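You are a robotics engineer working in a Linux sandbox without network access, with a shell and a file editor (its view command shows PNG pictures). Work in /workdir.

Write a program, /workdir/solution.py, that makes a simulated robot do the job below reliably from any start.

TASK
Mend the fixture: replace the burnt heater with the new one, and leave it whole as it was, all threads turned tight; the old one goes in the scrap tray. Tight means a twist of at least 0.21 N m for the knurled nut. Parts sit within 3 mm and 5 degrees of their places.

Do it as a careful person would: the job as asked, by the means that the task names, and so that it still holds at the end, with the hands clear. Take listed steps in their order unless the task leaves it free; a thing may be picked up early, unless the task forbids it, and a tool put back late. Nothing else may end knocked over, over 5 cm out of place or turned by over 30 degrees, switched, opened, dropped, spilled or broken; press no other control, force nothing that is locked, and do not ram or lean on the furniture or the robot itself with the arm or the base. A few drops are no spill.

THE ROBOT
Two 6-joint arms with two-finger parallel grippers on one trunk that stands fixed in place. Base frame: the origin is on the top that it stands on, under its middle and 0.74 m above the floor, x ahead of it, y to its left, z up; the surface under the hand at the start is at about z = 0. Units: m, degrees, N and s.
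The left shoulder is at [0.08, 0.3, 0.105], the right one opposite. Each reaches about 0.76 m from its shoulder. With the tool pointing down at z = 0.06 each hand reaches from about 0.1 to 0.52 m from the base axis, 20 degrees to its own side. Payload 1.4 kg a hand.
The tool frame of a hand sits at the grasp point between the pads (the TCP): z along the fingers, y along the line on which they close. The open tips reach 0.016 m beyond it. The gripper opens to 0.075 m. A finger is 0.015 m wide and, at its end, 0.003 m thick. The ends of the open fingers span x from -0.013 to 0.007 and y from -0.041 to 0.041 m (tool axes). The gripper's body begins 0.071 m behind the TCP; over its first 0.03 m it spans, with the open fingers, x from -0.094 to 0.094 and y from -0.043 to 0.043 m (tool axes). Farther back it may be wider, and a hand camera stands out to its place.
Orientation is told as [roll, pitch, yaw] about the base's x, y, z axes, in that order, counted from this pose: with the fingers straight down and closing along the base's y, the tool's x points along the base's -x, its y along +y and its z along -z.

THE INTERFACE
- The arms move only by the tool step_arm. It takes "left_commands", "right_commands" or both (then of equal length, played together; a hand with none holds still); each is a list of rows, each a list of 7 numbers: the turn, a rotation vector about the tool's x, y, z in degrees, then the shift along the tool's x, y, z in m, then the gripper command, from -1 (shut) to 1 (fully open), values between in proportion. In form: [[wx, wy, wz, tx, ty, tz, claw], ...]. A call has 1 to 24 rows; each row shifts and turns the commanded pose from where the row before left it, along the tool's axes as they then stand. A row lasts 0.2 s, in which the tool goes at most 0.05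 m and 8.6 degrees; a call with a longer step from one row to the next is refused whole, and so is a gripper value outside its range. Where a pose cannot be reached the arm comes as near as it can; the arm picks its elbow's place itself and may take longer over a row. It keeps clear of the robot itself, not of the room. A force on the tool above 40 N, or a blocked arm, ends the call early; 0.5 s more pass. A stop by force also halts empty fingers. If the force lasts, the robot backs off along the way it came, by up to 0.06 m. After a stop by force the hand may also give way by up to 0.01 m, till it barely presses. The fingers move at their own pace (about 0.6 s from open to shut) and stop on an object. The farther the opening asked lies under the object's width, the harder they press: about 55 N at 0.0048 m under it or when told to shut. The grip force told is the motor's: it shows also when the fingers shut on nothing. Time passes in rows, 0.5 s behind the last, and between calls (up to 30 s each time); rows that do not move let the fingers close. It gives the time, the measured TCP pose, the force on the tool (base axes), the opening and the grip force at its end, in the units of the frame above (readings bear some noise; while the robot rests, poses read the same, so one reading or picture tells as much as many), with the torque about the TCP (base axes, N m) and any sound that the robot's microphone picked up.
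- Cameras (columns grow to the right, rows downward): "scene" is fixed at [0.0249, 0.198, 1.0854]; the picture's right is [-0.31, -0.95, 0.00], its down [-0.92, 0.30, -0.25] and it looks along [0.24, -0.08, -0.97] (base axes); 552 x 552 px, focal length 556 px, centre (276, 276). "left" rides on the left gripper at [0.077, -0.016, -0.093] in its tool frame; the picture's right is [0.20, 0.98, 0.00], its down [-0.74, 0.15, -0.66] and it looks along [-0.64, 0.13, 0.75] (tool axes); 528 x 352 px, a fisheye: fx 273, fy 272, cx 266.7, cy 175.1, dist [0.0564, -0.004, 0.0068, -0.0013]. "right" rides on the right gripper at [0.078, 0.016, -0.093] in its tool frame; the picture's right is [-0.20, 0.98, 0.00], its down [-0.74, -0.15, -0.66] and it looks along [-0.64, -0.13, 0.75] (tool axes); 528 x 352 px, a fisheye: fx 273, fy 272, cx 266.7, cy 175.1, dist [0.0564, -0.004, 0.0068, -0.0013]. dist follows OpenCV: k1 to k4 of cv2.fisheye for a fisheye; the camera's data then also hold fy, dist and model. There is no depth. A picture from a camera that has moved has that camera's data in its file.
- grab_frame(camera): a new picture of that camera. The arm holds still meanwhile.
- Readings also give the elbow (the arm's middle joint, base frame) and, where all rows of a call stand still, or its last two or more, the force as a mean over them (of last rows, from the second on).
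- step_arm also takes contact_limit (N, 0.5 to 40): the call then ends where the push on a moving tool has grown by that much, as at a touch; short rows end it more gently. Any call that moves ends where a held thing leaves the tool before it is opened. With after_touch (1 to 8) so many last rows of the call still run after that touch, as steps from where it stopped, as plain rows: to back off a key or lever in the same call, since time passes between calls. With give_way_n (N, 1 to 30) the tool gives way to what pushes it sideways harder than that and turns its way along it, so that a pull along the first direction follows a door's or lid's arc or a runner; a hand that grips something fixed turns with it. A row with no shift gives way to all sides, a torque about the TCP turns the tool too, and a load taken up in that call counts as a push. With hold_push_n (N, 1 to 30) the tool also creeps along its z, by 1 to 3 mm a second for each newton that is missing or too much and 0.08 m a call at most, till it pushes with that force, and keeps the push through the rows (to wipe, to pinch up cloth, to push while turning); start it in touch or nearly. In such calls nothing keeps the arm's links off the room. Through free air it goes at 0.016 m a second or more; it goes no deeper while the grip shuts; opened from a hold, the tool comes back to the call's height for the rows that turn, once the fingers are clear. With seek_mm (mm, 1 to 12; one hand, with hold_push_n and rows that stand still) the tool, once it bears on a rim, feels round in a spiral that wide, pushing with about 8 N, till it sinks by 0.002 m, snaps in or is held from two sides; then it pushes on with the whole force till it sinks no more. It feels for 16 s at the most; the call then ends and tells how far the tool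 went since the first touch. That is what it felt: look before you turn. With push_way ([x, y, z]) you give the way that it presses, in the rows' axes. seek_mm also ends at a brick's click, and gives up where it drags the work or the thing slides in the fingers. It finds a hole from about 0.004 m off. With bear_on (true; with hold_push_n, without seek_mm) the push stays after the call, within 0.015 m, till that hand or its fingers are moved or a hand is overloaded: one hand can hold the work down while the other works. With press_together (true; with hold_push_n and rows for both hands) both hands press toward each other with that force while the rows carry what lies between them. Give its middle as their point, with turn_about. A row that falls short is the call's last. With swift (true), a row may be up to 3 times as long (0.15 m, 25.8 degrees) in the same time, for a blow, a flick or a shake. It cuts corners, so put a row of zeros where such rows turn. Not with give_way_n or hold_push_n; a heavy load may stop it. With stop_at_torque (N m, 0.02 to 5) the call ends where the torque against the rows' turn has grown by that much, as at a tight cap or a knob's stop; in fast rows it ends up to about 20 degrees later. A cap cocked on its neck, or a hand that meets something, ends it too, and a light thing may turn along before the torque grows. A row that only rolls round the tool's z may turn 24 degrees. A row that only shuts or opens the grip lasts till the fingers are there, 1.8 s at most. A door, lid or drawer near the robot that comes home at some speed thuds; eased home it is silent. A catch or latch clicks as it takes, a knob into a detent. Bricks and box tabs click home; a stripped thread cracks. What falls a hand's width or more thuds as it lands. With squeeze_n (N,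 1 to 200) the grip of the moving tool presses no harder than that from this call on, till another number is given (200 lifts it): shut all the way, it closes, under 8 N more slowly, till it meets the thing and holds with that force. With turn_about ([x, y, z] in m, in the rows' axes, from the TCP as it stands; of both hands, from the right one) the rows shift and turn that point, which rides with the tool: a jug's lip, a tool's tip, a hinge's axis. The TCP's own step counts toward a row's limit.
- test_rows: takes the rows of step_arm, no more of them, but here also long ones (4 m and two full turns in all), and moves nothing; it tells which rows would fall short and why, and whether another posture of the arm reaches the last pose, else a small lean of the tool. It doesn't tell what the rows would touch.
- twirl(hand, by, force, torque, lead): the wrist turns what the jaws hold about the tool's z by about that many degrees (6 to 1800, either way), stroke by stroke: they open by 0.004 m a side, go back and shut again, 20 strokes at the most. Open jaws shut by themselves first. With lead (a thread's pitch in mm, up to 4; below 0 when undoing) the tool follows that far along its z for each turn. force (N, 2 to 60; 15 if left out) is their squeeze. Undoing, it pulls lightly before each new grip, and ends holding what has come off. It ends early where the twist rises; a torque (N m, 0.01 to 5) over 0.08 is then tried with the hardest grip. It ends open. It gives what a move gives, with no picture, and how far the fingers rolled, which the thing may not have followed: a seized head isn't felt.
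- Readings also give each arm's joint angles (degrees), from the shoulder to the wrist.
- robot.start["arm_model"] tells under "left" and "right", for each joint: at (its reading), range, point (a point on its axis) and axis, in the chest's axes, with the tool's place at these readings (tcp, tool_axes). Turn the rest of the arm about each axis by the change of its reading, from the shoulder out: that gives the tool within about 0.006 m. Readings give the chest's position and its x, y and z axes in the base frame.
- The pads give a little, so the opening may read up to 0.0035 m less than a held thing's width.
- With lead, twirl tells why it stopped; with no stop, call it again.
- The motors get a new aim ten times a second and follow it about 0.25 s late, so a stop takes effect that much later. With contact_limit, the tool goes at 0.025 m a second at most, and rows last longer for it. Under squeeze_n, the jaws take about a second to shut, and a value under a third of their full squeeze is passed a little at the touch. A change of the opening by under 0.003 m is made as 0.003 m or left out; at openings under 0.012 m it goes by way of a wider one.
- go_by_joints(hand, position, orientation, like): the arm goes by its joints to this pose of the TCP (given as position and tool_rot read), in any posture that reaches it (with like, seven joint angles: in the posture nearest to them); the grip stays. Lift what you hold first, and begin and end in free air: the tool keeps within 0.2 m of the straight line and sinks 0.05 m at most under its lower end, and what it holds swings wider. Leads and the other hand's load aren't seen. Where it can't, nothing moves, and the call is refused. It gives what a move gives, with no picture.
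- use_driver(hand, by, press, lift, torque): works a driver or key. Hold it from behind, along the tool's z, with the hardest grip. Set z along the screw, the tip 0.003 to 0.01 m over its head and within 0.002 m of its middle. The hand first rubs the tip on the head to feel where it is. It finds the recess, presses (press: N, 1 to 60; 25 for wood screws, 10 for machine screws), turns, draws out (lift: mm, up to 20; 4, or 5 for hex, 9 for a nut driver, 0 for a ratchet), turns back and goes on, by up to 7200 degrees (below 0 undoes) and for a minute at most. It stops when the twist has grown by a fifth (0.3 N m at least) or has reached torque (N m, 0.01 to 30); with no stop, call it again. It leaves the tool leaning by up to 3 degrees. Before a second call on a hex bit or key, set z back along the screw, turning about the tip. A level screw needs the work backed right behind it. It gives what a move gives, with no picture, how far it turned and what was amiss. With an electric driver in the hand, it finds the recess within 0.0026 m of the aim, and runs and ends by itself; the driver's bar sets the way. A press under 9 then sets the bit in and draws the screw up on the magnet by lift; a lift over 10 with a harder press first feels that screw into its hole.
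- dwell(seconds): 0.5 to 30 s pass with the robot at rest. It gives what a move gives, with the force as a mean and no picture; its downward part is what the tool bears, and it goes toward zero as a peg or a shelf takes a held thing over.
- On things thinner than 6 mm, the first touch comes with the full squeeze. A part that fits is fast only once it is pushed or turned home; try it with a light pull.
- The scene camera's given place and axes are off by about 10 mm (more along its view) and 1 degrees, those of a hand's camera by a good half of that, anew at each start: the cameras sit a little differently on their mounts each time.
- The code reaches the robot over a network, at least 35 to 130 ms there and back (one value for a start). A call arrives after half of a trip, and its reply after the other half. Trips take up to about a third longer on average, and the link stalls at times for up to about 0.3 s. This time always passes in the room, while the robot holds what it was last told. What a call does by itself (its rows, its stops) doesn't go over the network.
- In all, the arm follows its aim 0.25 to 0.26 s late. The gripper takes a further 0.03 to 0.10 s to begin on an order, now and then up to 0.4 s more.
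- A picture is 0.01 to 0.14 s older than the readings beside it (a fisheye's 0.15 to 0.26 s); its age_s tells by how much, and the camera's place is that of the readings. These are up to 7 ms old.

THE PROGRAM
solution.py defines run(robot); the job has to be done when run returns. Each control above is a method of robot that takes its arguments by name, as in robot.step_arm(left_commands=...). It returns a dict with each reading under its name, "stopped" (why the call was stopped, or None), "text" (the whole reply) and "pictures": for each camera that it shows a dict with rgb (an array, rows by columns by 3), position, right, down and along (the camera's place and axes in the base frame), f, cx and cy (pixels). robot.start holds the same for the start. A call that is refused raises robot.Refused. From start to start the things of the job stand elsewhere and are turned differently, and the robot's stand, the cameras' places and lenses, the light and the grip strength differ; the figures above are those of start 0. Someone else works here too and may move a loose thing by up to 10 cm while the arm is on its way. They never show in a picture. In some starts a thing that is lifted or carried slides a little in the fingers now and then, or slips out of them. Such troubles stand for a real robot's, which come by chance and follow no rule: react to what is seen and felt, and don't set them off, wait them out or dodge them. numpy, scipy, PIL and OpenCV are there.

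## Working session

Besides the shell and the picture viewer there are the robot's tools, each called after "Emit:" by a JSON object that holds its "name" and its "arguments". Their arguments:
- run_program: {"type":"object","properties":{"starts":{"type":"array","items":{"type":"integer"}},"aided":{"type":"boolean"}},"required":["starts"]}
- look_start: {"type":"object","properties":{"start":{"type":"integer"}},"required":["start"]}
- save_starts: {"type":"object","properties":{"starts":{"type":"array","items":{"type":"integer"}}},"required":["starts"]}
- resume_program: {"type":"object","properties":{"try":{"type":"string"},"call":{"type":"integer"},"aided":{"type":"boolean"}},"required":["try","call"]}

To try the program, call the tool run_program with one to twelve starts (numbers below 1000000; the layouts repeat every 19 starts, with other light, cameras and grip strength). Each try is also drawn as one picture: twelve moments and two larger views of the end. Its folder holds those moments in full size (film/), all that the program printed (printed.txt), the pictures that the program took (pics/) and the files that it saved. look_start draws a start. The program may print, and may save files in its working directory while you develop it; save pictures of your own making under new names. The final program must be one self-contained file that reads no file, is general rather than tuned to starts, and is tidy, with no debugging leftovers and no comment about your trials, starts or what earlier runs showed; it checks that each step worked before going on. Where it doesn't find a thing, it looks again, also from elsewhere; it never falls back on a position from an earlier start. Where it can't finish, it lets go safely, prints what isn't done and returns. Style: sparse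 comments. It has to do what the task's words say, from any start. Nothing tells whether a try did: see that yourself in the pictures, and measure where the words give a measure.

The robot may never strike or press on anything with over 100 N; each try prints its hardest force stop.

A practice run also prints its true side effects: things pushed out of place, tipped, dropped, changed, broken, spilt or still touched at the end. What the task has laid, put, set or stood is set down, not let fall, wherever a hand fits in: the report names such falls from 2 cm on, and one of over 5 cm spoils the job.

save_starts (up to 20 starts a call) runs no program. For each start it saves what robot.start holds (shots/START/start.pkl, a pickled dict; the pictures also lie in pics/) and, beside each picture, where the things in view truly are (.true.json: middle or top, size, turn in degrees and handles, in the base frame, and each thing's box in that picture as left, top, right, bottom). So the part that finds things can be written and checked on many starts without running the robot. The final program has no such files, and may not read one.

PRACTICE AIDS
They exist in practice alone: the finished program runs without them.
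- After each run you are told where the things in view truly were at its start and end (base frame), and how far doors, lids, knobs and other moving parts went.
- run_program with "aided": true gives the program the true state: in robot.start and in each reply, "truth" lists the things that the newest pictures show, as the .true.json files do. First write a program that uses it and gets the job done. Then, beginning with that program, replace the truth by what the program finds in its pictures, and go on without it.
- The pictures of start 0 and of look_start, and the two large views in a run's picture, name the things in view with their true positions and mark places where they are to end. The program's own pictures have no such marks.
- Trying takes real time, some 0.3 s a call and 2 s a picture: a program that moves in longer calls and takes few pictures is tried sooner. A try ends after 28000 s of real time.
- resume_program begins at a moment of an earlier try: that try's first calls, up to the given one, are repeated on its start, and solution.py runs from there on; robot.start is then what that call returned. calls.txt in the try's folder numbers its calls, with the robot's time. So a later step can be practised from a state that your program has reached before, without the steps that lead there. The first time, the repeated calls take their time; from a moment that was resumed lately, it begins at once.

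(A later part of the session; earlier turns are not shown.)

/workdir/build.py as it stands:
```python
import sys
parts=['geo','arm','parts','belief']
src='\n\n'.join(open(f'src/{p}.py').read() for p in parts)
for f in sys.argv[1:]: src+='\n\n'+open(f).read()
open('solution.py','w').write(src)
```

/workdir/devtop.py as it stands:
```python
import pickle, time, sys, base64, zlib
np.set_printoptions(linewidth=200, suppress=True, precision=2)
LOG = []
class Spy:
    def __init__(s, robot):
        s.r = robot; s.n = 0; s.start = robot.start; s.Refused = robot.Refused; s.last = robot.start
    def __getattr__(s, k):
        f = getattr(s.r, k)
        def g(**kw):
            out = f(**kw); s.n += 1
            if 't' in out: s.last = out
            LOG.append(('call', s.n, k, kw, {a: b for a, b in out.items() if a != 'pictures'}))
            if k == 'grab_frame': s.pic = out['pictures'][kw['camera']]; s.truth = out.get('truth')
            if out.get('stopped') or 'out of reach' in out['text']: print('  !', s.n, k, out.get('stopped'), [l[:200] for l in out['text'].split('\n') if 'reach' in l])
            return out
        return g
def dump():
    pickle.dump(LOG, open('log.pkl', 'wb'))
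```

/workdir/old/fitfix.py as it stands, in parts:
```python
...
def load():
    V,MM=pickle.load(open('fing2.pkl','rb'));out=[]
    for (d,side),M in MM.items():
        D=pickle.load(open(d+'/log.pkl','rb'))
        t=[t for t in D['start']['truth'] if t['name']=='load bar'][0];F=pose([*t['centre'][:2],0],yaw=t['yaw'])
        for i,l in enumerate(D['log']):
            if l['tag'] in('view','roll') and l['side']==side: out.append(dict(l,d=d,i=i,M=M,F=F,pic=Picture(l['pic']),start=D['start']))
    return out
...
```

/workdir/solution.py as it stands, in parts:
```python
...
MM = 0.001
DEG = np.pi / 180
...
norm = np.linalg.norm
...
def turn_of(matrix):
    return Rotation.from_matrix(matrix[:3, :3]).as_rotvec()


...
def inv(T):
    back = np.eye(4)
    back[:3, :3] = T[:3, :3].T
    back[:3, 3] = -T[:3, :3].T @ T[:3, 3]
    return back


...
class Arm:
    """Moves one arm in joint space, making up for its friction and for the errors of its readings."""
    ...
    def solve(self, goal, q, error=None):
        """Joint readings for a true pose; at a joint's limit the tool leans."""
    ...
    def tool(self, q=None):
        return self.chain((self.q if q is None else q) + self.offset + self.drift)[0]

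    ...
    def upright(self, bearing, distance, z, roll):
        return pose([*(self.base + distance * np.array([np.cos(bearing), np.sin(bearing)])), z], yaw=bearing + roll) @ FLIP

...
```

Emit:
{"name": "run_program", "arguments": {"starts": [0], "aided": true}}

```text
start 0: the program ran to its end; ended at 778 s after 309 calls; force stops 7, the hardest at 49 N; side effects: none; picture: runs/007_start0/film.png
truly, at the start (base frame, m): new heater middle [0.244, -0.161, 0.014], turned -27.0 degrees; sample heat sink middle [0.35, 0.15, 0.059], turned -90.0 degrees; load bar middle [0.35, 0.15, 0.079], turned -90.0 degrees; knurled nut middle [0.35, 0.23, 0.097], turned -90.0 degrees; knurled nut middle [0.35, 0.07, 0.097], turned -90.0 degrees; mend scrap top [0.214, -0.025, 0.004], turned 80.0 degrees; fixture leaflet middle [0.57, 0.286, 0.133], turned -94.0 degrees; wipe carton middle [0.615, -0.29, 0.055], turned -94.0 degrees; scrap tray middle [0.214, -0.025, 0.014], turned 80.0 degrees; solder spool middle [0.64, 0.64, 0.02], turned -70.0 degrees
truly, at the end (base frame, m): new heater middle [0.244, -0.161, 0.014], turned -27.0 degrees; sample heat sink middle [0.35, 0.15, 0.06], turned -90.0 degrees; load bar middle [0.35, 0.15, 0.079], turned -90.0 degrees; knurled nut middle [0.35, 0.23, 0.097], turned 43.0 degrees; knurled nut middle [0.35, 0.07, 0.097], turned -43.0 degrees; burnt heater middle [0.35, 0.15, 0.032], turned -90.0 degrees; mend scrap top [0.214, -0.025, 0.004], turned 80.0 degrees; wipe carton middle [0.615, -0.29, 0.055], turned -94.0 degrees; scrap tray middle [0.214, -0.025, 0.014], turned 80.0 degrees; fixture leaflet middle [0.57, 0.286, 0.133], turned -94.0 degrees

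  ! 257 step_arm stopped in row 3 (left hand): the force on the tool passed its limit at 41 N (the readings are from after the stop); the commanded pose is now the measured one []
     err [-3.86  1.28 43.19] [-0.37 -3.74 -0.1 ] gap 0.0518
    shut err [-5.88  1.35 44.53] [-0.24 -3.64  0.2 ] gap 0.0379
260 held found 0.39 len 217 moved [-0.84  1.09 -0.02] [0.26 0.17 0.  ] tool [-2.09 -6.89 89.71] 0.2s
    lift err [-6.94  1.87 31.41] [ 0.31 -1.77  0.34] gap 0.0379
262 lift found 0.34 len 229 moved [0. 0. 0.] [0. 0. 0.] tool [-1.79 -6.9  84.41] 0.0s
    lift err [-6.31  1.78 22.67] [ 0.19 -1.38  0.45] gap 0.0378
264 lift found 0.38 len 216 moved [0.11 0.12 1.46] [ 0.11 -0.19 -0.09] tool [-1.84 -6.14 89.12] 0.1s
    lift err [-5.7   2.02 10.72] [0.48 0.02 0.71] gap 0.0372
266 lift found 0.39 len 216 moved [-0.21 -0.03 -0.11] [-0.01  0.06  0.02] tool [-1.86 -5.86 90.54] 0.1s
268 lifted found 0.44 len 230 moved [ 1.58  0.81 -3.52] [0.19 0.06 0.19] tool [-1.81  1.59 95.46] 0.1s
  ! 269 step_arm stopped in row 4 (left hand): the force on the tool passed its limit at 46 N (the readings are from after the stop); the commanded pose is now the measured one []
270 carried found 0.62 len 206 moved [ 0.15 -0.69  1.35] [ 0.02 -0.21 -0.14] tool [  4.9    0.14 100.18] 0.1s
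  ! 271 step_arm stopped in row 8 (left hand): the held thing left the tool; the commanded pose is now the measured one []
    hover err [-0.9   0.7   0.85] [ 0.45  0.31 -0.09] gap 0.0
    down err [ 1.39 -2.91 -1.34] [-0.27 -0.38 -0.39] gap 0.0
280 parked found 0.87 len 70 moved [-3.57  3.87 -3.25] [ 1.09  0.84 -0.2 ] tool [ 171.91 -138.11   60.69] 0.2s
282 parked found 0.79 len 96 moved [-0.49  0.77 -0.9 ] [ 0.34  0.02 -0.09] tool [ 175.12 -136.5    91.49] 0.1s
284 parked found 0.65 len 73 moved [-1.11 -0.23 -0.3 ] [ 0.11  0.07 -0.21] tool [ 174.64 -134.08  162.4 ] 0.1s
288 empty found 0.54 len 301 moved [ 0.54 -0.56 -0.36] [ 0.05 -0.1  -0.35] tool [  1.13   3.34 156.21] 0.2s
292 empty found 0.48 len 237 moved [-0.62  2.45  1.45] [0.31 0.04 0.1 ] tool [ -2.34   0.74 149.3 ] 0.2s
296 empty found 0.60 len 339 moved [ 0.09  0.63 -1.58] [ 0.2   0.21 -0.1 ] tool [  1.31 -28.77 128.47] 0.3s
300 empty found 0.47 len 337 moved [0.29 0.7  0.16] [ 0.07 -0.07  0.19] tool [-58.7   -0.02 139.39] 0.2s
304 empty found 0.47 len 364 moved [-0.85  0.17 -0.31] [ 0.06  0.2  -0.21] tool [ 60.61  -0.6  133.61] 0.3s
308 empty found 0.60 len 281 moved [-0.75  0.25 -0.86] [ 0.05  0.31 -0.24] tool [ -0.81 -68.76 126.36] 0.3s
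```

```bash
cd /workdir; head -c 11000 runs/007_start0/printed.txt
```

```text
mount 0.8338337706451651 [ 6.18  0.8   1.19 -0.17  0.08 -0.05]
12 first found 0.74 len 548 moved [-0.44  0.72  1.3 ] [-1.63  1.88  1.84] tool [  0.26 -22.08 157.6 ] 0.5s
13 again found 0.73 len 547 moved [-0.02  0.07 -0.  ] [-0.    0.02  0.15] tool [  0.41 -22.04 157.59] 0.0s
15 second found 0.67 len 476 moved [-1.62 -0.51 -1.24] [0.25 0.35 0.15] tool [  0.2   -0.07 157.23] 0.3s
17 third found 0.74 len 590 moved [-0.81 -0.89  0.51] [-0.01  0.09 -0.59] tool [  0.72   0.69 151.44] 0.3s
19 play0 1 found 0.74 len 593 moved [ 0.76  1.55 -0.24] [0.03 0.02 0.39] tool [  3.94  -0.7  151.51] 0.0s
21 play0 -1 found 0.74 len 590 moved [-0.66 -1.68  0.19] [-0.06 -0.03 -0.36] tool [  1.46   0.28 151.12] 0.0s
23 play0 -1 found 0.73 len 585 moved [-0.16 -0.04 -0.02] [ 0.02  0.03 -0.01] tool [ -2.76   1.93 151.59] 0.0s
25 play0 1 found 0.74 len 589 moved [ 0.88  1.6  -0.  ] [ 0.04 -0.03  0.33] tool [ -0.59   0.45 151.3 ] 0.0s
27 play1 1 found 0.73 len 606 moved [0.12 0.39 0.42] [-0.02 -0.04  0.09] tool [ -0.26   1.02 145.87] 0.0s
29 play1 -1 found 0.75 len 593 moved [-0.14 -0.14 -0.48] [ 0.01  0.07 -0.01] tool [ -0.28   0.41 149.85] 0.0s
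31 play1 -1 found 0.73 len 580 moved [-0.13 -0.16 -0.05] [-0.02  0.04 -0.02] tool [ -0.4   -0.53 155.25] 0.0s
33 play1 1 found 0.73 len 594 moved [0.3  0.24 0.64] [-0.   -0.15 -0.02] tool [ -0.01   0.14 149.56] 0.0s
35 play2 1 found 0.73 len 613 moved [0.06 0.1  0.08] [-0.03  0.    0.05] tool [ -1.13  -2.61 146.5 ] 0.0s
37 play2 -1 found 0.73 len 614 moved [-0.25  0.08 -0.11] [ 0.04  0.08 -0.01] tool [ -1.21  -2.65 146.59] 0.0s
39 play2 -1 found 0.73 len 601 moved [-0.27  0.09 -0.02] [0.02 0.06 0.02] tool [ -0.15  -0.53 148.61] 0.0s
41 play2 1 found 0.74 len 612 moved [ 0.45 -0.09  0.23] [-0.04 -0.12  0.02] tool [ -0.5   -2.18 146.59] 0.0s
43 play3 1 found 0.74 len 617 moved [ 0.66 -0.38 -0.23] [-0.09 -0.14 -0.02] tool [ -1.23  -4.14 146.31] 0.0s
45 play3 -1 found 0.74 len 615 moved [-0.67  0.38  0.18] [ 0.08  0.15 -0.  ] tool [ -0.37  -2.21 145.63] 0.0s
47 play3 -1 found 0.73 len 611 moved [-0.17  0.07  0.08] [ 0.02  0.03 -0.  ] tool [  0.52  -0.26 144.96] 0.0s
49 play3 1 found 0.74 len 617 moved [ 0.7  -0.26 -0.24] [-0.06 -0.15  0.  ] tool [ -0.25  -2.38 145.37] 0.0s
51 play4 1 found 0.74 len 618 moved [ 0.05 -0.97 -0.  ] [-0.25 -0.01 -0.02] tool [ -2.47  -2.11 145.07] 0.0s
53 play4 -1 found 0.74 len 621 moved [-0.18  0.89 -0.04] [ 0.28 -0.   -0.08] tool [ -1.77  -3.44 145.23] 0.0s
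55 play4 -1 found 0.73 len 617 moved [ 0.22  0.05 -0.04] [ 0.   -0.04  0.08] tool [ -0.08  -4.38 145.47] 0.0s
57 play4 1 found 0.73 len 620 moved [-0.4  -0.5   0.04] [-0.17  0.12  0.01] tool [ -1.38  -3.75 145.11] 0.0s
59 play5 1 found 0.75 len 621 moved [-0.2  -0.18  0.06] [-0.03  0.02 -0.1 ] tool [ -1.68  -4.05 144.97] 0.0s
61 play5 -1 found 0.74 len 621 moved [ 0.26 -0.08  0.05] [-0.04 -0.05  0.12] tool [ -2.19  -4.11 144.89] 0.0s
63 play5 -1 found 0.74 len 621 moved [-0.14  0.03 -0.05] [ 0.    0.04 -0.02] tool [ -2.63  -4.07 144.82] 0.0s
65 play5 1 found 0.75 len 622 moved [0.16 0.31 0.01] [ 0.01 -0.03 -0.1 ] tool [ -2.04  -4.19 144.75] 0.0s
67 over found 0.73 len 561 moved [ 0.06 -2.11  0.73] [-0.21 -0.18 -0.1 ] tool [-78.22   0.92 157.6 ] 0.3s
69 near found 0.72 len 611 moved [-0.66  0.83 -0.03] [ 0.18  0.18 -0.07] tool [-80.22  -0.19 130.31] 0.1s
71 near found 0.73 len 611 moved [0.03 0.08 0.03] [ 0.04 -0.01 -0.04] tool [-80.09  -0.12 130.2 ] 0.0s
     err [-0.12  0.09  0.2 ] [-0.29 -0.15 -0.02] gap 0.0748
78 at found 0.71 len 667 moved [0.45 0.36 0.09] [-0.18 -0.12  0.23] tool [-80.95   0.3  109.54] 0.2s
     err [ 1.31 -0.12  1.62] [-0.18 -0.92 -0.15] gap 0.0497
t: 149.0
left_position: [0.3493, 0.232, 0.1019]
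left_tool_rot: [-3.6, -0.7, 97.8]
left_wrist_force: [-1.6, -0.6, -1.1]
left_mean force: [-1.48, -0.25, -0.6]
left_torque: [0.02, -0.01, 0.07]
left_finger_gap: 0.075
left_grasp_force: 0.0
left_joint angles: [5.8, -0.1, 0.0, 110.0, 66.8, 91.5, 103.5]
left_elbow: [0.079, 0.298, 0.3691]
right_position: [0.3979, -0.2937, 0.1245]
right_tool_rot: [0.6, 0.7, | 0.075 [ -9.83 -14.17  17.84  -5.02  -0.96 109.91]
  ! 84 twirl the grip shut on nothing []
t: 193.6
left_position: [0.3354, 0.2494, 0.0976]
left_tool_rot: [-1.0, -3.9, 112.5]
left_wrist_force: [0.0, 1.8, 1.3]
left_mean force: [-0.01, 0.66, 1.24]
left_torque: [-0.02, 0.07, -0.04]
left_finger_gap: 0.0
left_grasp_force: 14.0
left_joint angles: [4.7, -1.8, 0.0, 112.1, 70.6, 93.9, 117.2]
left_elbow: [0.0721, 0.299, 0.3691]
right_position: [0.3977, -0.2937, 0.1244]
right_tool_rot: [0.6, 0.7,  | 0.0 [-10.9  -15.89  19.94  -1.17   1.44 123.6 ]
85 off found 0.67 len 229 moved [0.5  0.65 2.24] [-0.18 -0.84  0.15] tool [-98.38 -14.57 101.13] 0.3s
87 lifted found 0.64 len 187 moved [ 0.48 -1.04  1.34] [-0.2  -0.32 -0.17] tool [-97.34 -14.36 157.24] 0.1s
89 carried found 0.68 len 337 moved [ 1.9  -0.17  0.95] [-0.44 -0.51  0.09] tool [-207.35  -78.51  160.73] 0.3s
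    hover err [3.5  0.12 0.6 ] [ 0.16 -1.48  0.42] gap 0.0
    down err [-0.86 -0.16 -5.26] [ 0.07  0.39 -0.19] gap 0.0
99 parked found 0.59 len 229 moved [ 1.11 -0.31  0.55] [-0.26 -0.26 -0.18] tool [-209.3   -81.31   53.75] 0.3s
101 parked found 0.64 len 284 moved [ 0.15  0.31 -0.55] [-0.03  0.07  0.08] tool [-209.38  -80.94   88.74] 0.2s
103 parked found 0.68 len 328 moved [ 0.85 -0.15  0.4 ] [-0.31 -0.31  0.27] tool [-209.49  -79.7   158.73] 0.2s
105 over found 0.66 len 532 moved [-0.87  1.71 -2.79] [ 0.82  0.39 -0.01] tool [ 78.93  -2.34 152.09] 0.3s
107 near found 0.66 len 588 moved [-0.82 -0.75  0.07] [ 0.04  0.   -0.23] tool [ 79.64   2.11 130.48] 0.2s
112 near found 0.68 len 609 moved [ 0.59 -0.12 -0.31] [ 0.04 -0.15 -0.06] tool [ 79.9   -1.14 128.29] 0.0s
     err [-1.14  0.1  -1.71] [0.01 0.73 0.6 ] gap 0.0749
119 at found 0.67 len 658 moved [-0.67  1.06 -1.35] [0.07 0.5  0.1 ] tool [ 78.94   1.38 108.68] 0.1s
     err [0.29 0.25 0.12] [-0.27 -0.32 -0.06] gap 0.0498
t: 310.3
left_position: [0.3535, 0.0678, 0.1052]
left_tool_rot: [-4.0, 0.1, 84.2]
left_wrist_force: [-0.4, 0.8, 1.4]
left_mean force: [-0.06, 0.17, 2.66]
left_torque: [0.03, 0.01, -0.05]
left_finger_gap: 0.075
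left_grasp_force: 0.1
left_joint angles: [33.2, 14.4, 0.0, 92.9, 69.0, 91.8, 117.3]
left_elbow: [0.1321, 0.253, 0.3609]
right_position: [0.3977, -0.2938, 0.1244]
right_tool_rot: [0.6, 0.7, - | 0.075 [ -4.64 -16.52  24.94  -9.92  -0.72 101.31]
t: 380.5
left_position: [0.3525, 0.0689, 0.0967]
left_tool_rot: [-2.7, 0.1, 84.7]
left_wrist_force: [0.3, -1.8, 1.8]
left_mean force: [1.42, -1.74, 2.07]
left_torque: [0.03, 0.04, 0.0]
left_finger_gap: 0.075
left_grasp_force: 0.0
left_joint angles: [32.8, 15.3, 0.0, 93.7, 68.6, 91.2, 117.4]
left_elbow: [0.1351, 0.2518, 0.3601]
right_position: [0.3975, -0.2938, 0.1244]
right_tool_rot: [0.6, 0.7, -0 | 0.075 [ -4.95 -15.69  25.77 -10.41  -1.31 101.53]
t: 449.9
left_position: [0.3543, 0.0702, 0.0883]
left_tool_rot: [-1.7, 0.5, 85.2]
left_wrist_force: [1.3, -1.3, 3.0]
left_mean force: [0.13, -1.0, 2.47]
left_torque: [0.05, 0.11, -0.03]
left_finger_gap: 0.0749
left_grasp_force: 0.1
left_joint angles: [32.1, 16.1, 0.0, 94.6, 67.5, 90.3, 117.3]
left_elbow: [0.139, 0.25, 0.359]
right_position: [0.3974, -0.2939, 0.1242]
right_tool_rot: [0.6, 0.7, -0.2 | 0.0749 [ -5.65 -14.74  26.5  -11.39  -2.13 101.36]
t: 517.8
left_position: [0.354, 0.0706, 0.0787]
left_tool_rot: [-0.4, 0.5, 86.3]
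left_wrist_force: [1.2, -0.8, 3.0]
left_mean force: [0.85, -1.79, 3.09]
left_torque: [0.01, 0.13, 0.07]
left_finger_gap: 0.0746
left_grasp_force: 0.0
left_joint angles: [31.9, 17.2, 0.0, 95.4, 66.8, 89.8, 118.2]
left_elbow: [0.1431, 0.2481, 0.357]
right_position: [0.3974, -0.2939, 0.1243]
right_tool_rot: [0.6, 0.7, -0 | 0.0746 [ -5.89 -13.67  27.28 -12.1   -2.72 102.22]
128 off found 0.61 len 339 moved [-1.4   0.96 -0.64] [0.37 0.03 0.  ] tool [77.25  3.1  79.13] 0.2s
  ! 129 step_arm stopped in row 13 (left hand): the force on the tool passed its limit at 40 N (the readings are from after the stop); the commanded pose is now the measured one []
130 lifted found 0.66 len 308 moved [ 1.23 -0.5  -1.58] [ 0.12 -0.14  0.17] tool [76.29 -0.61 79.74] 0.1s
  ! 131 step_arm stopped in row 7 (left hand): the held thing left the tool; the commanded pose is now the measured one []
132 carried found 0.63 len 197 moved [ 1.02 -0.85  1.13] [-0.1  -0.11  0.05] tool [-101.51   23.39  117.57] 0.2s
    hover err [-0.14  0.69 -1.  ] [ 0.29 -0.49  0.3 ] gap 0.0
    down err [-2.18 -1.24 -4.39] [-0.3  0.7 -0.4] gap 0.0
142 parked found 0.70 len 83 moved [ 2.89 -1.47  0.89] [-0.54 -0.81 -0.32] tool [-278.52  -81.3    53.41] 0.2s
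144 parked found 0.68 len 138 moved [0.31 1.   0.52] [-0.04 -0.17  0.17] tool [-280.25  -80.77   89.41] 0.1s
146 parked found 0.66 len 219 moved [0.36 0.77 1.29] [ 0.1  -0.22  0.25] tool [-279.98  -79.64  159.52] 0.1s
148 bare found 0.69 len 507 moved [ 0.36  1.77 -1.09] [ 0.2   0.35 -0.23] tool [  1.08  -2.06 150.91] 0.2s
150 over found 0.75 len 322 moved [-0.6   1.33 -1.07] [0.5  0.38 0.11] tool [ -1.28  -0.06 156.08] 0.2s
153 near found 0.69 len 336 moved [-0.27  0.37  0.14] [ 0.34  0.07 -0.42] tool [ -0.05  -1.25 115.11] 0.1s
163 at found 0.65 len 353 moved [ 0.19  1.47 -1.11] [0.06 0.23 0.34] tool [-1.59  0.72 93.74] 0.1s
     err [ 0.86 -0.44  2.17] [-0.6  -0.69 -0.28] gap 0.0456
    shut err [ 0.86 -0.24  2.26] [-0.49 -0.79 -0.09] gap 0.0253
170 held found 0.72 len 136 moved [-0.12 -0.46  0.5 ] [ 0.12 -0.04 -0.11] tool [ 0.38  0.59 94.37] 0.1s
    lift err [ 0.04 -0.17 -5.34] [0.21 0.35 0.03] gap 0.0253
172 lift found 0.77 len 136 moved [ 0.88 -0.37  0.  ] [-0.02 -0.17 -0.02] tool [ 0.64  0.92 94.71] 0.0s
    lift err [  0.81  -0.05 -16.16] [0.16 0.45 0.13] gap 0.0253
174 lift found 0.76 len 135 moved [ 0.08 -0.48 -0.62] [-0.04  0.04 -0.03] tool [ 0.57  0.85 95.23] 0.0s
    lift err [  1.01  -1.02 -30.53] [0.93 1.69 0.13] gap 0.0253
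176 lift found 0.82 len 140 moved [ 0.11  0.17 -1.03] [0.05 0.13 0.06] tool [ 0.93  1.06 95.53] 0.0s
  ! 177 step_arm stopped in row 12 (left hand): the held thing left the tool; the commanded pose is now the measured one []
178 lifted found 0.69 len 96 moved [-0.17  0.14 -0.01] [0.01 0.07 0.09] tool [ -0.51   0.64 177.7 ] 0.1s
180 carried found 0.63 len 204 moved [ 1.72 -1.33  2.02] [-0.37 -0.7  -0.11] tool [-248.03   11.2   164.22] 0.1s
    hover err [ 0.45  0.84 -1.29] [-0.09 -0.26 -0.23] gap 0.0
    down err [-0.88 -1.29 -2.  ] [-0.03  0.23  0.29] gap 0.0
190 parked found 0.68 len 24 moved [0. 0. 0.] [0. 0. 0.] tool [-252.51    7.13   50.08] 0.1s
192 parked found 0.67 len 49 moved [0.83 1.17 0.67] [ 0.06 -0.3   0.22] tool [-250.12    9.86   91.54] 0.1s
194 parked found 0.70 len 86 moved [ 0.65 -0.06  1.17] [-0.24 -0.43  0.21] tool [-248.9     9.54  156.87] 0.1s
196 bare found 0.61 len 350 moved [-0.19  2.02 -1.9 ] [ 0.15  0.69 -0.26] tool [ -3.72   0.12 153.57] 0.3s
198 over found 0.54 len 218 moved [-0.4   2.03 -0.26] [0.73 0.13 0.17] tool [  0.34  -1.5  157.56] 0.3s
201 near found 0.50 len 209 moved [-0.48  1.59  0.21] [ 0.22  0.36 -0.05] tool [-1.8   0.
```

```bash
cd /workdir; python3 - <<'E'
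import pickle
L=pickle.load(open('runs/007_start0/log.pkl','rb'))
for l in L:
    if l[0]=='call' and l[2]=='twirl':
        print(l[1],l[3],[x for x in l[4]['text'].split('\n') if not x.startswith(('left_','right_','chest'))],[k for k in l[4] if not k.startswith(('left_','right_','chest'))])
        print({k:v for k,v in l[4].items() if not k.startswith(('left_','right_','chest','text','truth'))})
E
grep -n twirl runs/007_start0/calls.txt; sed -n 78,86p runs/007_start0/calls.txt | cut -c1-300
```

```text
83 {'hand': 'left', 'by': -1800, 'force': 25, 'lead': -1.0} ['t: 149.0', 'fingers rolled: -135.0', 'strokes: 4'] ['stopped', 'text', 't', 'fingers rolled', 'strokes', 'truth']
{'stopped': None, 't': 149.0, 'fingers rolled': -135.0, 'strokes': 4}
84 {'hand': 'left', 'by': -1800, 'force': 25, 'lead': -1.0} ['t: 193.6', 'fingers rolled: -2.0', 'strokes: 2', 'stopped: the grip shut on nothing'] ['stopped', 'text', 't', 'fingers rolled', 'strokes', 'truth']
{'stopped': 'the grip shut on nothing', 't': 193.6, 'fingers rolled': -2.0, 'strokes': 2}
124 {'hand': 'left', 'by': -1800, 'force': 25, 'lead': -1.0} ['t: 310.3', 'fingers rolled: -40.0', 'strokes: 3'] ['stopped', 'text', 't', 'fingers rolled', 'strokes', 'truth']
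{'stopped': None, 't': 310.3, 'fingers rolled': -40.0, 'strokes': 3}
125 {'hand': 'left', 'by': -1800, 'force': 25, 'lead': -1.0} ['t: 380.5', 'fingers rolled: -3.0', 'strokes: 3'] ['stopped', 'text', 't', 'fingers rolled', 'strokes', 'truth']
{'stopped': None, 't': 380.5, 'fingers rolled': -3.0, 'strokes': 3}
126 {'hand': 'left', 'by': -1800, 'force': 25, 'lead': -1.0} ['t: 449.9', 'fingers rolled: -3.0', 'strokes: 3'] ['stopped', 'text', 't', 'fingers rolled', 'strokes', 'truth']
{'stopped': None, 't': 449.9, 'fingers rolled': -3.0, 'strokes': 3}
127 {'hand': 'left', 'by': -1800, 'force': 25, 'lead': -1.0} ['t: 517.8', 'fingers rolled: -3.0', 'strokes: 3'] ['stopped', 'text', 't', 'fingers rolled', 'strokes', 'truth']
{'stopped': None, 't': 517.8, 'fingers rolled': -3.0, 'strokes': 3}
83:83 149.0 s twirl
84:84 193.6 s twirl
124:124 310.3 s twirl
125:125 380.5 s twirl
126:126 449.9 s twirl
127:127 517.8 s twirl
78 71.5 s grab_frame
79 73.0 s step_arm
80 74.3 s step_arm
81 75.6 s step_arm
82 76.9 s step_arm
83 149.0 s twirl
84 193.6 s twirl
85 193.8 s grab_frame
86 197.0 s step_arm
```

View /workdir/runs/007_start0/film.png

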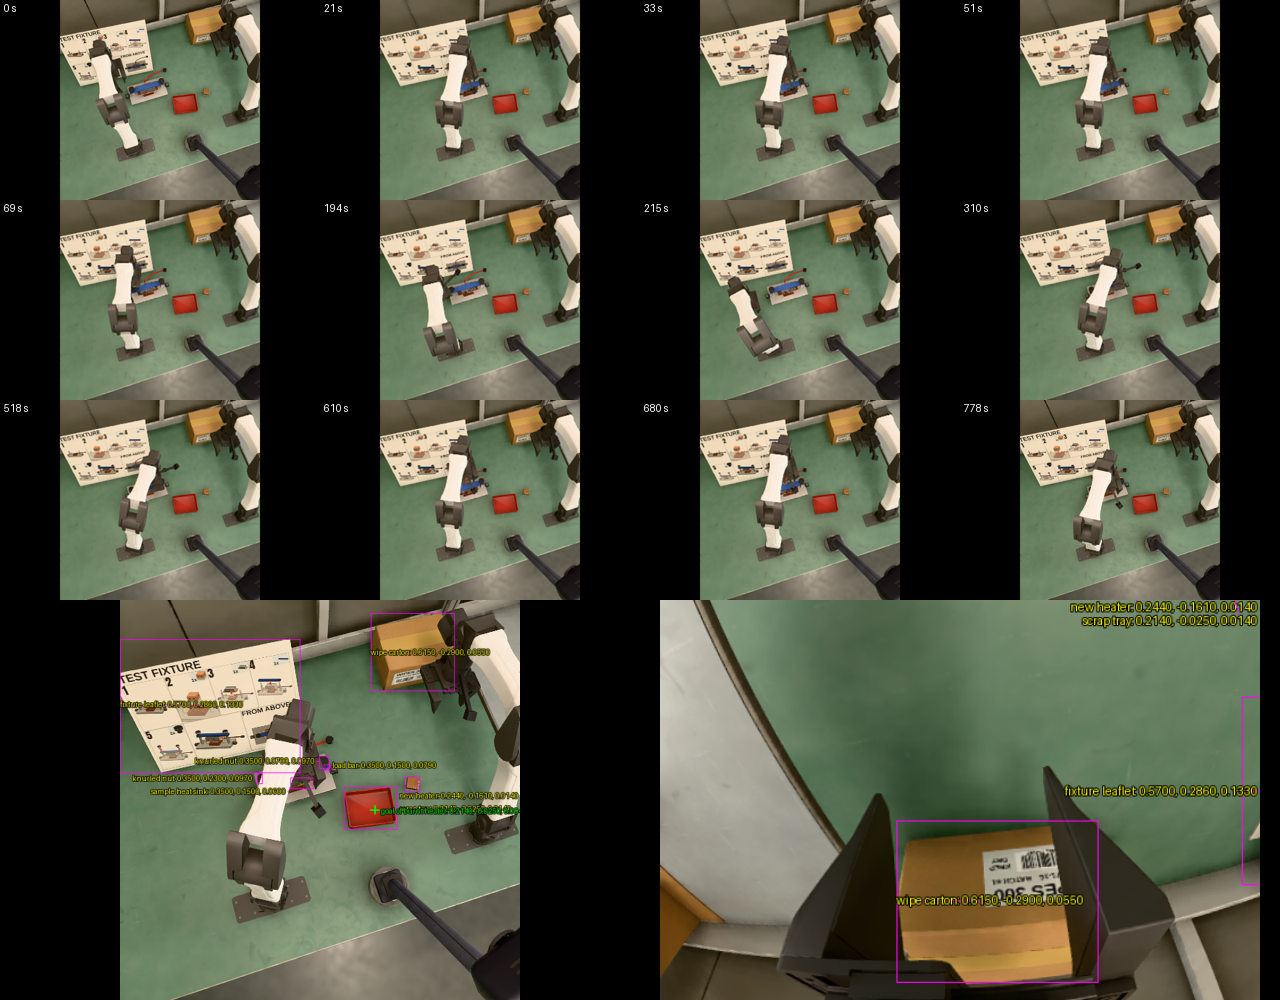

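```bash
cd /workdir; cat > exp2.py <<'E'
def run(robot):
    try: work(Spy(robot))
    finally: dump()
def work(robot):
    print(list(robot.start))
    def show(tag,r,pic=True):
        s=''
        if pic:
            T=robot.grab_frame(camera='left')['truth'];s=[(t['centre'][2],t['yaw']) for t in T if 'nut' in t['name']]
        print(tag,r['t'],r['left_position'],r['left_tool_rot'],'roll',r['left_joint angles'][6],'gap',r['left_finger_gap'],r['left_grasp_force'],'F',r['left_wrist_force'],'T',r['left_torque'],r['stopped'],r.get('fingers rolled'),r.get('strokes'),s)
    show('start',robot.start)
    def rows(n,w,g,dz=0,**k): return robot.step_arm(left_commands=[[0,0,w,0,0,dz,g]]*n,**k)
    op=.04/.075*2-1
    show('back',rows(4,22,op))
    show('shut',rows(1,0,-1))
    for k in range(3): show('turn',rows(1,-5,-1),k==2)
    show('turn',rows(8,-22,-1))
    for k in range(3):
        show('open',rows(1,0,op),False);show('back',rows(9,22,op),False);show('shut',rows(1,0,-1),False);show('turn',rows(9,-22,-1))
    show('open',rows(1,0,op),False);show('back',rows(5,22,op),False)
    show('twirl',robot.twirl(hand='left',by=-360,force=25))
    show('twirl',robot.twirl(hand='left',by=-360,force=25,lead=1))
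E
python3 build.py devtop.py exp2.py
```

```text
(no output)
```

Emit:
{"name": "resume_program", "arguments": {"try": "007_start0", "call": 82, "aided": true}}

```text
start 0: the program ran to its end; ended at 238 s after 32 calls; force stops 0; side effects: mend bar is still touched; mend nut0 is still touched; picture: runs/008_start0/film.png
truly, at the start (base frame, m): new heater middle [0.244, -0.161, 0.014], turned -27.0 degrees; sample heat sink middle [0.35, 0.15, 0.059], turned -90.0 degrees; load bar middle [0.35, 0.15, 0.079], turned -90.0 degrees; knurled nut middle [0.35, 0.23, 0.097], turned -90.0 degrees; knurled nut middle [0.35, 0.07, 0.097], turned -90.0 degrees; mend scrap top [0.214, -0.025, 0.004], turned 80.0 degrees; fixture leaflet middle [0.57, 0.286, 0.133], turned -94.0 degrees; wipe carton middle [0.615, -0.29, 0.055], turned -94.0 degrees; scrap tray middle [0.214, -0.025, 0.014], turned 80.0 degrees; solder spool middle [0.64, 0.64, 0.02], turned -70.0 degrees
truly, at the end (base frame, m): new heater middle [0.244, -0.161, 0.014], turned -27.0 degrees; sample heat sink middle [0.35, 0.15, 0.06], turned -90.0 degrees; load bar middle [0.35, 0.15, 0.079], turned -89.0 degrees; knurled nut middle [0.35, 0.23, 0.1], turned 78.0 degrees; knurled nut middle [0.35, 0.07, 0.097], turned -90.0 degrees; mend scrap top [0.214, -0.025, 0.004], turned 80.0 degrees; fixture leaflet middle [0.57, 0.286, 0.133], turned -94.0 degrees; wipe carton middle [0.615, -0.29, 0.055], turned -94.0 degrees; scrap tray middle [0.214, -0.025, 0.014], turned 80.0 degrees
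 [0.51, -0.09, -0.03] None None None [(0.098, 95.0), (0.097, -90.0)]
open 85.9 [0.3522, 0.2288, 0.1095] [-2.6, -2.0, 79.8] roll 86.1 gap 0.0399 0.1 F [5.4, -1.3, 2.7] T [0.11, 0.08, -0.04] None None None 
back 88.4 [0.3511, 0.2322, 0.1114] [2.7, 2.7, -110.2] roll -87.1 gap 0.0399 0.1 F [4.9, -1.6, 1.7] T [0.05, -0.01, 0.02] None None None 
shut 89.4 [0.3544, 0.2298, 0.1113] [2.5, 2.7, -116.7] roll -93.7 gap 0.0288 55.2 F [6.0, -2.4, 3.1] T [0.01, -0.01, 0.09] None None None 
turn 91.8 [0.3496, 0.2288, 0.1069] [-1.9, -2.9, 73.4] roll 80.2 gap 0.0288 55.1 F [5.2, -3.1, 1.9] T [0.66, 0.22, -0.03] None None None [(0.098, -85.0), (0.097, -90.0)]
open 93.2 [0.3519, 0.2288, 0.1092] [-2.7, -2.0, 79.9] roll 86.1 gap 0.0399 0.1 F [4.9, -2.6, 1.7] T [0.11, 0.06, -0.02] None None None 
back 95.6 [0.3512, 0.2317, 0.1114] [2.6, 2.4, -110.2] roll -87.2 gap 0.0399 0.1 F [5.4, -1.2, 2.3] T [0.08, 0.02, 0.05] None None None 
shut 96.7 [0.3545, 0.2301, 0.1112] [2.3, 2.6, -116.4] roll -93.4 gap 0.029 55.4 F [4.8, -1.6, 2.3] T [-0.03, 0.06, 0.09] None None None 
turn 99.1 [0.3496, 0.2284, 0.1066] [-1.8, -2.8, 73.3] roll 80.1 gap 0.029 54.7 F [5.3, -4.6, 1.6] T [0.56, 0.08, -0.08] None None None [(0.099, 101.0), (0.097, -90.0)]
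open 100.3 [0.3521, 0.2295, 0.1094] [-2.6, -2.0, 79.9] roll 86.1 gap 0.0399 0.0 F [4.6, -0.7, 3.0] T [0.07, 0.11, -0.07] None None None 
back 102.7 [0.3505, 0.2328, 0.1115] [2.6, 2.5, -110.1] roll -87.3 gap 0.0399 0.1 F [4.9, -1.1, 2.6] T [0.05, 0.02, 0.02] None None None 
shut 103.8 [0.3545, 0.2306, 0.1109] [2.6, 2.7, -116.5] roll -93.6 gap 0.0288 55.3 F [4.1, -2.2, 2.2] T [-0.04, -0.07, 0.06] None None None 
turn 106.2 [0.3495, 0.2281, 0.1064] [-1.9, -2.5, 73.6] roll 80.3 gap 0.0288 54.9 F [6.0, -4.0, 0.3] T [0.46, 0.06, -0.01] None None None [(0.099, -75.0), (0.097, -90.0)]
open 107.4 [0.3513, 0.2291, 0.1089] [-2.4, -1.9, 80.0] roll 86.1 gap 0.0398 0.1 F [4.5, -0.3, 1.0] T [0.07, 0.07, -0.05] None None None 
back 109.1 [0.3477, 0.2268, 0.1116] [1.9, -3.2, -23.1] roll -6.9 gap 0.0398 0.0 F [-6.4, 1.7, -3.9] T [0.0, -0.07, 0.02] None None None 
twirl 203.7 [0.3506, 0.2343, 0.1014] [-2.7, 0.5, 111.6] roll 117.3 gap 0.075 0.1 F [-1.2, -1.1, 1.8] T [0.02, 0.06, -0.03] None -156.0 5 [(0.1, 80.0), (0.097, -90.0)]
  ! 31 twirl the arm has no room for the strokes []
twirl 238.1 [0.3475, 0.2408, 0.092] [-1.1, -0.3, 112.7] roll 117.1 gap 0.0295 25.9 F [6.2, -1.6, 1.2] T [0.09, 0.01, -0.14] the arm has no room for the strokes -3.0 3 [(0.1, 78.0), (0.097, -90.0)]
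```

```bash
cd /workdir; head -8 runs/008_start0/printed.txt; cat > t.py <<'E'
from solution import *
class R: start=pickle.load(open('shots/0/start.pkl','rb'))
a=Arm(R,'left')
for roll in(0,45,70,90,110,125):
 print('roll',roll)
 for r in(.12,.16,.2,.36,.383,.396,.42,.44,.46,.49):
  print('   ',end='')
  for z in(.02,.06,.108,.125,.16):
    g=a.upright(-.5,r,z,roll*DEG);q=a.q
    for s in np.linspace(0,1,8): q=a.solve(a.upright(-.5,r,z,roll*DEG*s),q)
    T=a.tool(q);print('%5.1f(%4.1f)'%(norm(turn_of(T@inv(g)))/DEG,norm(T[:3,3]-g[:3,3])/MM),end=' ')
  print(r,q/DEG)
E
python3 t.py
```

```text
['stopped', 'text', 't', 'left_position', 'left_tool_rot', 'left_wrist_force', 'left_torque', 'left_finger_gap', 'left_grasp_force', 'left_joint angles', 'left_elbow', 'right_position', 'right_tool_rot', 'right_wrist_force', 'right_torque', 'right_finger_gap', 'right_grasp_force', 'right_joint angles', 'right_elbow', "left joints allow a turn about the tool's z of", 'chest position', 'chest axes', 'truth', 'pictures', 'arm_model']
start 76.9 [0.3531, 0.2301, 0.1091] [2.7, -1.7, -22.0] roll -6.3 gap 0.0497 0.1 F [4.5, -0.6, 1.9] T [0.1, 0.04, 0.05] None None None [(0.097, -90.0), (0.097, -90.0)]
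back 78.4 [0.3508, 0.2322, 0.1116] [2.9, 2.2, -103.4] roll -80.5 gap 0.0398 0.2 F [6.4, -1.1, 2.6] T [0.11, -0.04, -0.01] None None None [(0.097, -90.0), (0.097, -90.0)]
shut 79.6 [0.3542, 0.2307, 0.1114] [2.6, 2.3, -109.4] roll -86.5 gap 0.0288 54.8 F [5.3, -1.8, 3.1] T [0.0, 0.09, 0.14] None None None [(0.097, -90.0), (0.097, -90.0)]
turn 80.6 [0.3541, 0.2308, 0.1114] [2.7, 2.3, -108.5] roll -85.7 gap 0.0288 55.2 F [3.8, 2.7, 1.7] T [0.19, 0.76, -0.38] None None None 
turn 81.5 [0.3538, 0.2311, 0.1112] [3.1, 2.3, -105.4] roll -82.6 gap 0.0288 55.6 F [0.2, 1.8, 0.5] T [0.49, 1.46, -0.33] None None None 
turn 82.3 [0.3536, 0.2311, 0.1112] [3.3, 2.2, -99.9] roll -77.0 gap 0.029 55.1 F [-1.7, 3.6, -0.6] T [0.14, 1.02, -0.29] None None None [(0.097, -80.0), (0.097, -90.0)]
turn 84.7 [0.3494, 0.2281, 0.1069] [-1.9, -2.9, 73.3] roll 80.3 gap 0.0288 55.2 F [5.7, -3.0, 0.5] T [0.51, -0.09, -0.03] None None None [(0.098, 95.0), (0.097, -90.0)]
roll 0
     0.0( 0.0)   0.0( 0.0)   0.0( 0.0)   0.0( 0.0)   3.9( 0.1) 0.12 [ 28.65 -26.34 116.14  86.3   90.    -0.  ]
     0.0( 0.0)   0.0( 0.0)   0.0( 0.0)   0.0( 0.0)   0.0( 0.0) 0.16 [ 28.65 -14.28 109.1   85.18  90.    -0.  ]
     0.0( 0.0)   0.0( 0.0)   0.0( 0.0)   0.0( 0.0)   0.0( 0.0) 0.2 [ 28.65  -5.68 102.07  83.6   90.    -0.  ]
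     0.0( 0.0)   0.0( 0.0)   0.0( 0.0)   0.0( 0.0)   4.4( 0.0) 0.36 [28.65 27.3  61.96 86.3  90.   -0.  ]
     0.0( 0.0)   0.0( 0.0)   0.0( 0.0)   0.8( 0.0)   6.7( 0.0) 0.383 [28.65 31.27 55.69 86.3  90.    0.  ]
     0.0( 0.0)   0.0( 0.0)   0.0( 0.0)   2.4( 0.0)   8.1( 0.1) 0.396 [28.65 33.55 52.01 86.3  90.   -0.  ]
     0.0( 0.0)   0.0( 0.0)   3.0( 0.0)   5.5( 0.0)  11.0( 0.1) 0.42 [28.65 37.85 44.87 86.3  90.   -0.  ]
     0.0( 0.0)   0.0( 0.0)   6.0( 0.0)   8.4( 0.1)  13.6( 0.1) 0.44 [28.65 41.59 38.53 86.3  90.   -0.  ]
     0.0( 0.0)   3.3( 0.0)   9.2( 0.1)  11.4( 0.1)  16.5( 0.1) 0.46 [28.65 45.52 31.72 86.3  90.   -0.  ]
    12.4(30.1)   9.2( 0.8)  14.5( 0.1)  16.7( 0.1)  31.9(20.5) 0.49 [ 32.04  55.85  12.1   86.3  103.46  14.2 ]
roll 45
     0.0( 0.0)   0.0( 0.0)   0.0( 0.0)   0.0( 0.0)   5.8( 0.1) 0.12 [ 16.08 -30.06 118.04  86.3   89.02  31.96]
     0.0( 0.0)   0.0( 0.0)   0.0( 0.0)   0.0( 0.0)   0.0( 0.0) 0.16 [ 19.41 -16.52 110.7   85.81  90.    35.75]
     0.0( 0.0)   0.0( 0.0)   0.0( 0.0)   0.0( 0.0)   0.0( 0.0) 0.2 [ 20.99  -8.   104.1   83.89  90.    37.33]
     0.0( 0.0)   0.0( 0.0)   0.0( 0.0)   0.0( 0.0)   3.2( 0.0) 0.36 [23.97 25.41 65.07 86.3  89.71 40.48]
     0.0( 0.0)   0.0( 0.0)   0.0( 0.0)   0.0( 0.0)   5.3( 0.0) 0.383 [24.15 29.4  59.   86.3  89.54 40.82]
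     0.0( 0.0)   0.0( 0.0)   0.0( 0.0)   0.9( 0.0)   6.6( 0.0) 0.396 [24.24 31.67 55.44 86.3  89.45 41.03]
     0.0( 0.0)   0.0( 0.0)   1.4( 0.0)   3.8( 0.0)   9.2( 0.1) 0.42 [24.39 35.95 48.57 86.3  89.28 41.45]
     0.0( 0.0)   0.0( 0.0)   4.1( 0.0)   6.5( 0.0)  11.6( 0.1) 0.44 [24.5  39.63 42.51 86.3  89.13 41.86]
     0.0( 0.0)   1.2( 0.0)   7.0( 0.0)   9.3( 0.1)  14.3( 0.1) 0.46 [24.6  43.47 36.05 86.3  88.99 42.34]
    12.9( 4.8)   6.5( 0.0)  12.0( 0.1)  14.1( 0.1)  18.8( 0.1) 0.49 [24.72 49.68 25.37 86.3  88.8  43.28]
roll 70
     0.0( 0.0)   0.0( 0.0)   0.0( 0.0)   0.0( 0.0)   8.7( 0.1) 0.12 [  9.63 -35.28 120.59  86.3   88.11  49.87]
     0.0( 0.0)   0.0( 0.0)   0.0( 0.0)   0.0( 0.0)   0.8( 0.0) 0.16 [ 15.2  -20.16 113.09  86.3   89.82  56.49]
     0.0( 0.0)   0.0( 0.0)   0.0( 0.0)   0.0( 0.0)   0.0( 0.0) 0.2 [ 17.77 -11.06 106.62  84.43  90.    59.12]
     0.0( 0.0)   0.0( 0.0)   0.0( 0.0)   0.0( 0.0)   1.9( 0.0) 0.36 [22.25 22.88 68.95 86.3  89.77 63.71]
     0.0( 0.0)   0.0( 0.0)   0.0( 0.0)   0.0( 0.0)   3.7( 0.0) 0.383 [22.53 26.91 63.08 86.3  89.56 64.14]
     0.0( 0.0)   0.0( 0.0)   0.0( 0.0)   0.0( 0.0)   4.9( 0.0) 0.396 [22.67 29.19 59.65 86.3  89.45 64.4 ]
     0.0( 0.0)   0.0( 0.0)   0.0( 0.0)   1.9( 0.0)   7.2( 0.0) 0.42 [22.9  33.47 53.07 86.3  89.23 64.91]
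     0.0( 0.0)   0.0( 0.0)   1.9( 0.0)   4.3( 0.0)   9.4( 0.1) 0.44 [23.07 37.11 47.28 86.3  89.04 65.4 ]
     0.0( 0.0)   0.0( 0.0)   4.6( 0.0)   6.9( 0.0)  11.8( 0.1) 0.46 [23.23 40.89 41.17 86.3  88.87 65.96]
     0.0( 0.0)   3.6( 0.0)   9.1( 0.1)  11.2( 0.1)  15.8( 0.1) 0.49 [23.44 46.89 31.18 86.3  88.61 67.  ]
roll 90
     0.0( 0.0)   0.0( 0.0)   0.0( 0.0)   0.0( 0.0)  12.0( 0.2) 0.12 [  5.38 -40.99 123.21  86.3   87.35  64.7 ]
     0.0( 0.0)   0.0( 0.0)   0.0( 0.0)   0.0( 0.0)   2.7( 0.0) 0.16 [ 12.62 -24.79 115.92  86.3   89.33  73.7 ]
     0.0( 0.0)   0.0( 0.0)   0.0( 0.0)   0.0( 0.0)   0.0( 0.0) 0.2 [ 16.24 -14.11 108.97  85.13  90.    77.59]
     0.0( 0.0)   0.0( 0.0)   0.0( 0.0)   0.0( 0.0)   0.8( 0.0) 0.36 [21.64 20.32 72.6  86.3  89.9  83.02]
     0.0( 0.0)   0.0( 0.0)   0.0( 0.0)   0.0( 0.0)   2.4( 0.0) 0.383 [21.96 24.41 66.9  86.3  89.69 83.47]
     0.0( 0.0)   0.0( 0.0)   0.0( 0.0)   0.0( 0.0)   3.4( 0.0) 0.396 [22.13 26.72 63.57 86.3  89.57 83.73]
     0.0( 0.0)   0.0( 0.0)   0.0( 0.0)   0.2( 0.0)   5.5( 0.0) 0.42 [22.41 31.01 57.21 86.3  89.35 84.25]
     0.0( 0.0)   0.0( 0.0)   0.0( 0.0)   2.4( 0.0)   7.5( 0.0) 0.44 [22.62 34.65 51.64 86.3  89.17 84.72]
     0.0( 0.0)   0.0( 0.0)   2.5( 0.0)   4.8( 0.0)   9.6( 0.1) 0.46 [22.81 38.38 45.79 86.3  88.98 85.25]
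     0.0( 0.0)   1.1( 0.0)   6.6( 0.0)   8.7( 0.1)  13.3( 0.1) 0.49 [23.07 44.27 36.3  86.3  88.71 86.21]
roll 110
     0.0( 0.0)   0.0( 0.0)   0.0( 0.0)   1.3( 0.0)  17.2( 7.8) 0.12 [ -5.71 -45.97 125.42  86.3   80.86  73.57]
     0.0( 0.0)   0.0( 0.0)   0.0( 0.0)   0.0( 0.0)   5.0( 0.1) 0.16 [ 11.35 -30.16 119.04  86.3   88.76  92.11]
     0.0( 0.0)   0.0( 0.0)   0.0( 0.0)   0.0( 0.0)   0.0( 0.0) 0.2 [ 16.05 -17.4  111.32  86.08  90.    97.39]
     0.0( 0.0)   0.0( 0.0)   0.0( 0.0)   0.0( 0.0)   0.0( 0.0) 0.36 [ 21.82  17.4   76.52  86.08  90.   103.16]
     0.0( 0.0)   0.0( 0.0)   0.0( 0.0)   0.0( 0.0)   1.2( 0.0) 0.383 [ 22.17  21.73  70.74  86.3   89.85 103.59]
     0.0( 0.0)   0.0( 0.0)   0.0( 0.0)   0.0( 0.0)   2.1( 0.0) 0.396 [ 22.35  24.07  67.5   86.3   89.74 103.83]
     0.0( 0.0)   0.0( 0.0)   0.0( 0.0)   0.0( 0.0)   4.0( 0.0) 0.42 [ 22.64  28.4   61.33  86.3   89.55 104.29]
     0.0( 0.0)   0.0( 0.0)   0.0( 0.0)   0.7( 0.0)   5.7( 0.0) 0.44 [ 22.87  32.05  55.95  86.3   89.38 104.7 ]
     0.0( 0.0)   0.0( 0.0)   0.6( 0.0)   2.8( 0.0)   7.7( 0.0) 0.46 [ 23.07  35.77  50.31  86.3   89.21 105.15]
     0.0( 0.0)   0.0( 0.0)   4.3( 0.0)   6.4( 0.0)  11.0( 0.1) 0.49 [ 23.35  41.58  41.23  86.3   88.96 105.96]
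roll 125
     0.0( 0.0)   0.0( 0.0)   0.0( 0.0)   5.6( 0.1)  20.3( 9.1) 0.12 [ -6.69 -51.49 127.52  86.3   80.68  87.05]
     0.0( 0.0)   0.0( 0.0)   0.0( 0.0)   0.0( 0.0)   7.0( 0.1) 0.16 [ 11.74 -34.42 121.4   86.3   88.44 107.26]
     0.0( 0.0)   0.0( 0.0)   0.0( 0.0)   0.0( 0.0)   0.8( 0.0) 0.2 [ 16.84 -20.49 113.42  86.3   89.85 113.13]
     2.2( 0.0)   2.2( 0.0)   2.2( 0.0)   2.2( 0.0)   2.2( 0.0) 0.36 [ 21.93  15.16  79.57  85.28  89.09 116.3 ]
     2.6( 0.0)   2.6( 0.0)   2.6( 0.0)   2.6( 0.0)   2.6( 0.0) 0.383 [ 22.27  20.18  73.01  86.3   88.93 116.3 ]
     2.7( 0.0)   2.7( 0.0)   2.7( 0.0)   2.7( 0.0)   3.1( 0.0) 0.396 [ 22.42  22.57  69.78  86.3   88.79 116.3 ]
     3.1( 0.0)   3.1( 0.0)   3.1( 0.0)   3.1( 0.0)   4.4( 0.0) 0.42 [ 22.69  26.99  63.63  86.3   88.55 116.3 ]
     3.3( 0.0)   3.3( 0.0)   3.3( 0.0)   3.3( 0.0)   5.8( 0.0) 0.44 [ 22.88  30.7   58.27  86.3   88.35 116.3 ]
     3.6( 0.0)   3.6( 0.0)   3.6( 0.0)   4.0( 0.0)   7.5( 0.0) 0.46 [ 23.07  34.47  52.65  86.3   88.16 116.3 ]
     3.9( 0.0)   3.9( 0.0)   5.0( 0.0)   6.5( 0.0)  10.6( 0.1) 0.49 [ 23.32  40.35  43.6   86.3   87.89 116.3 ]
```

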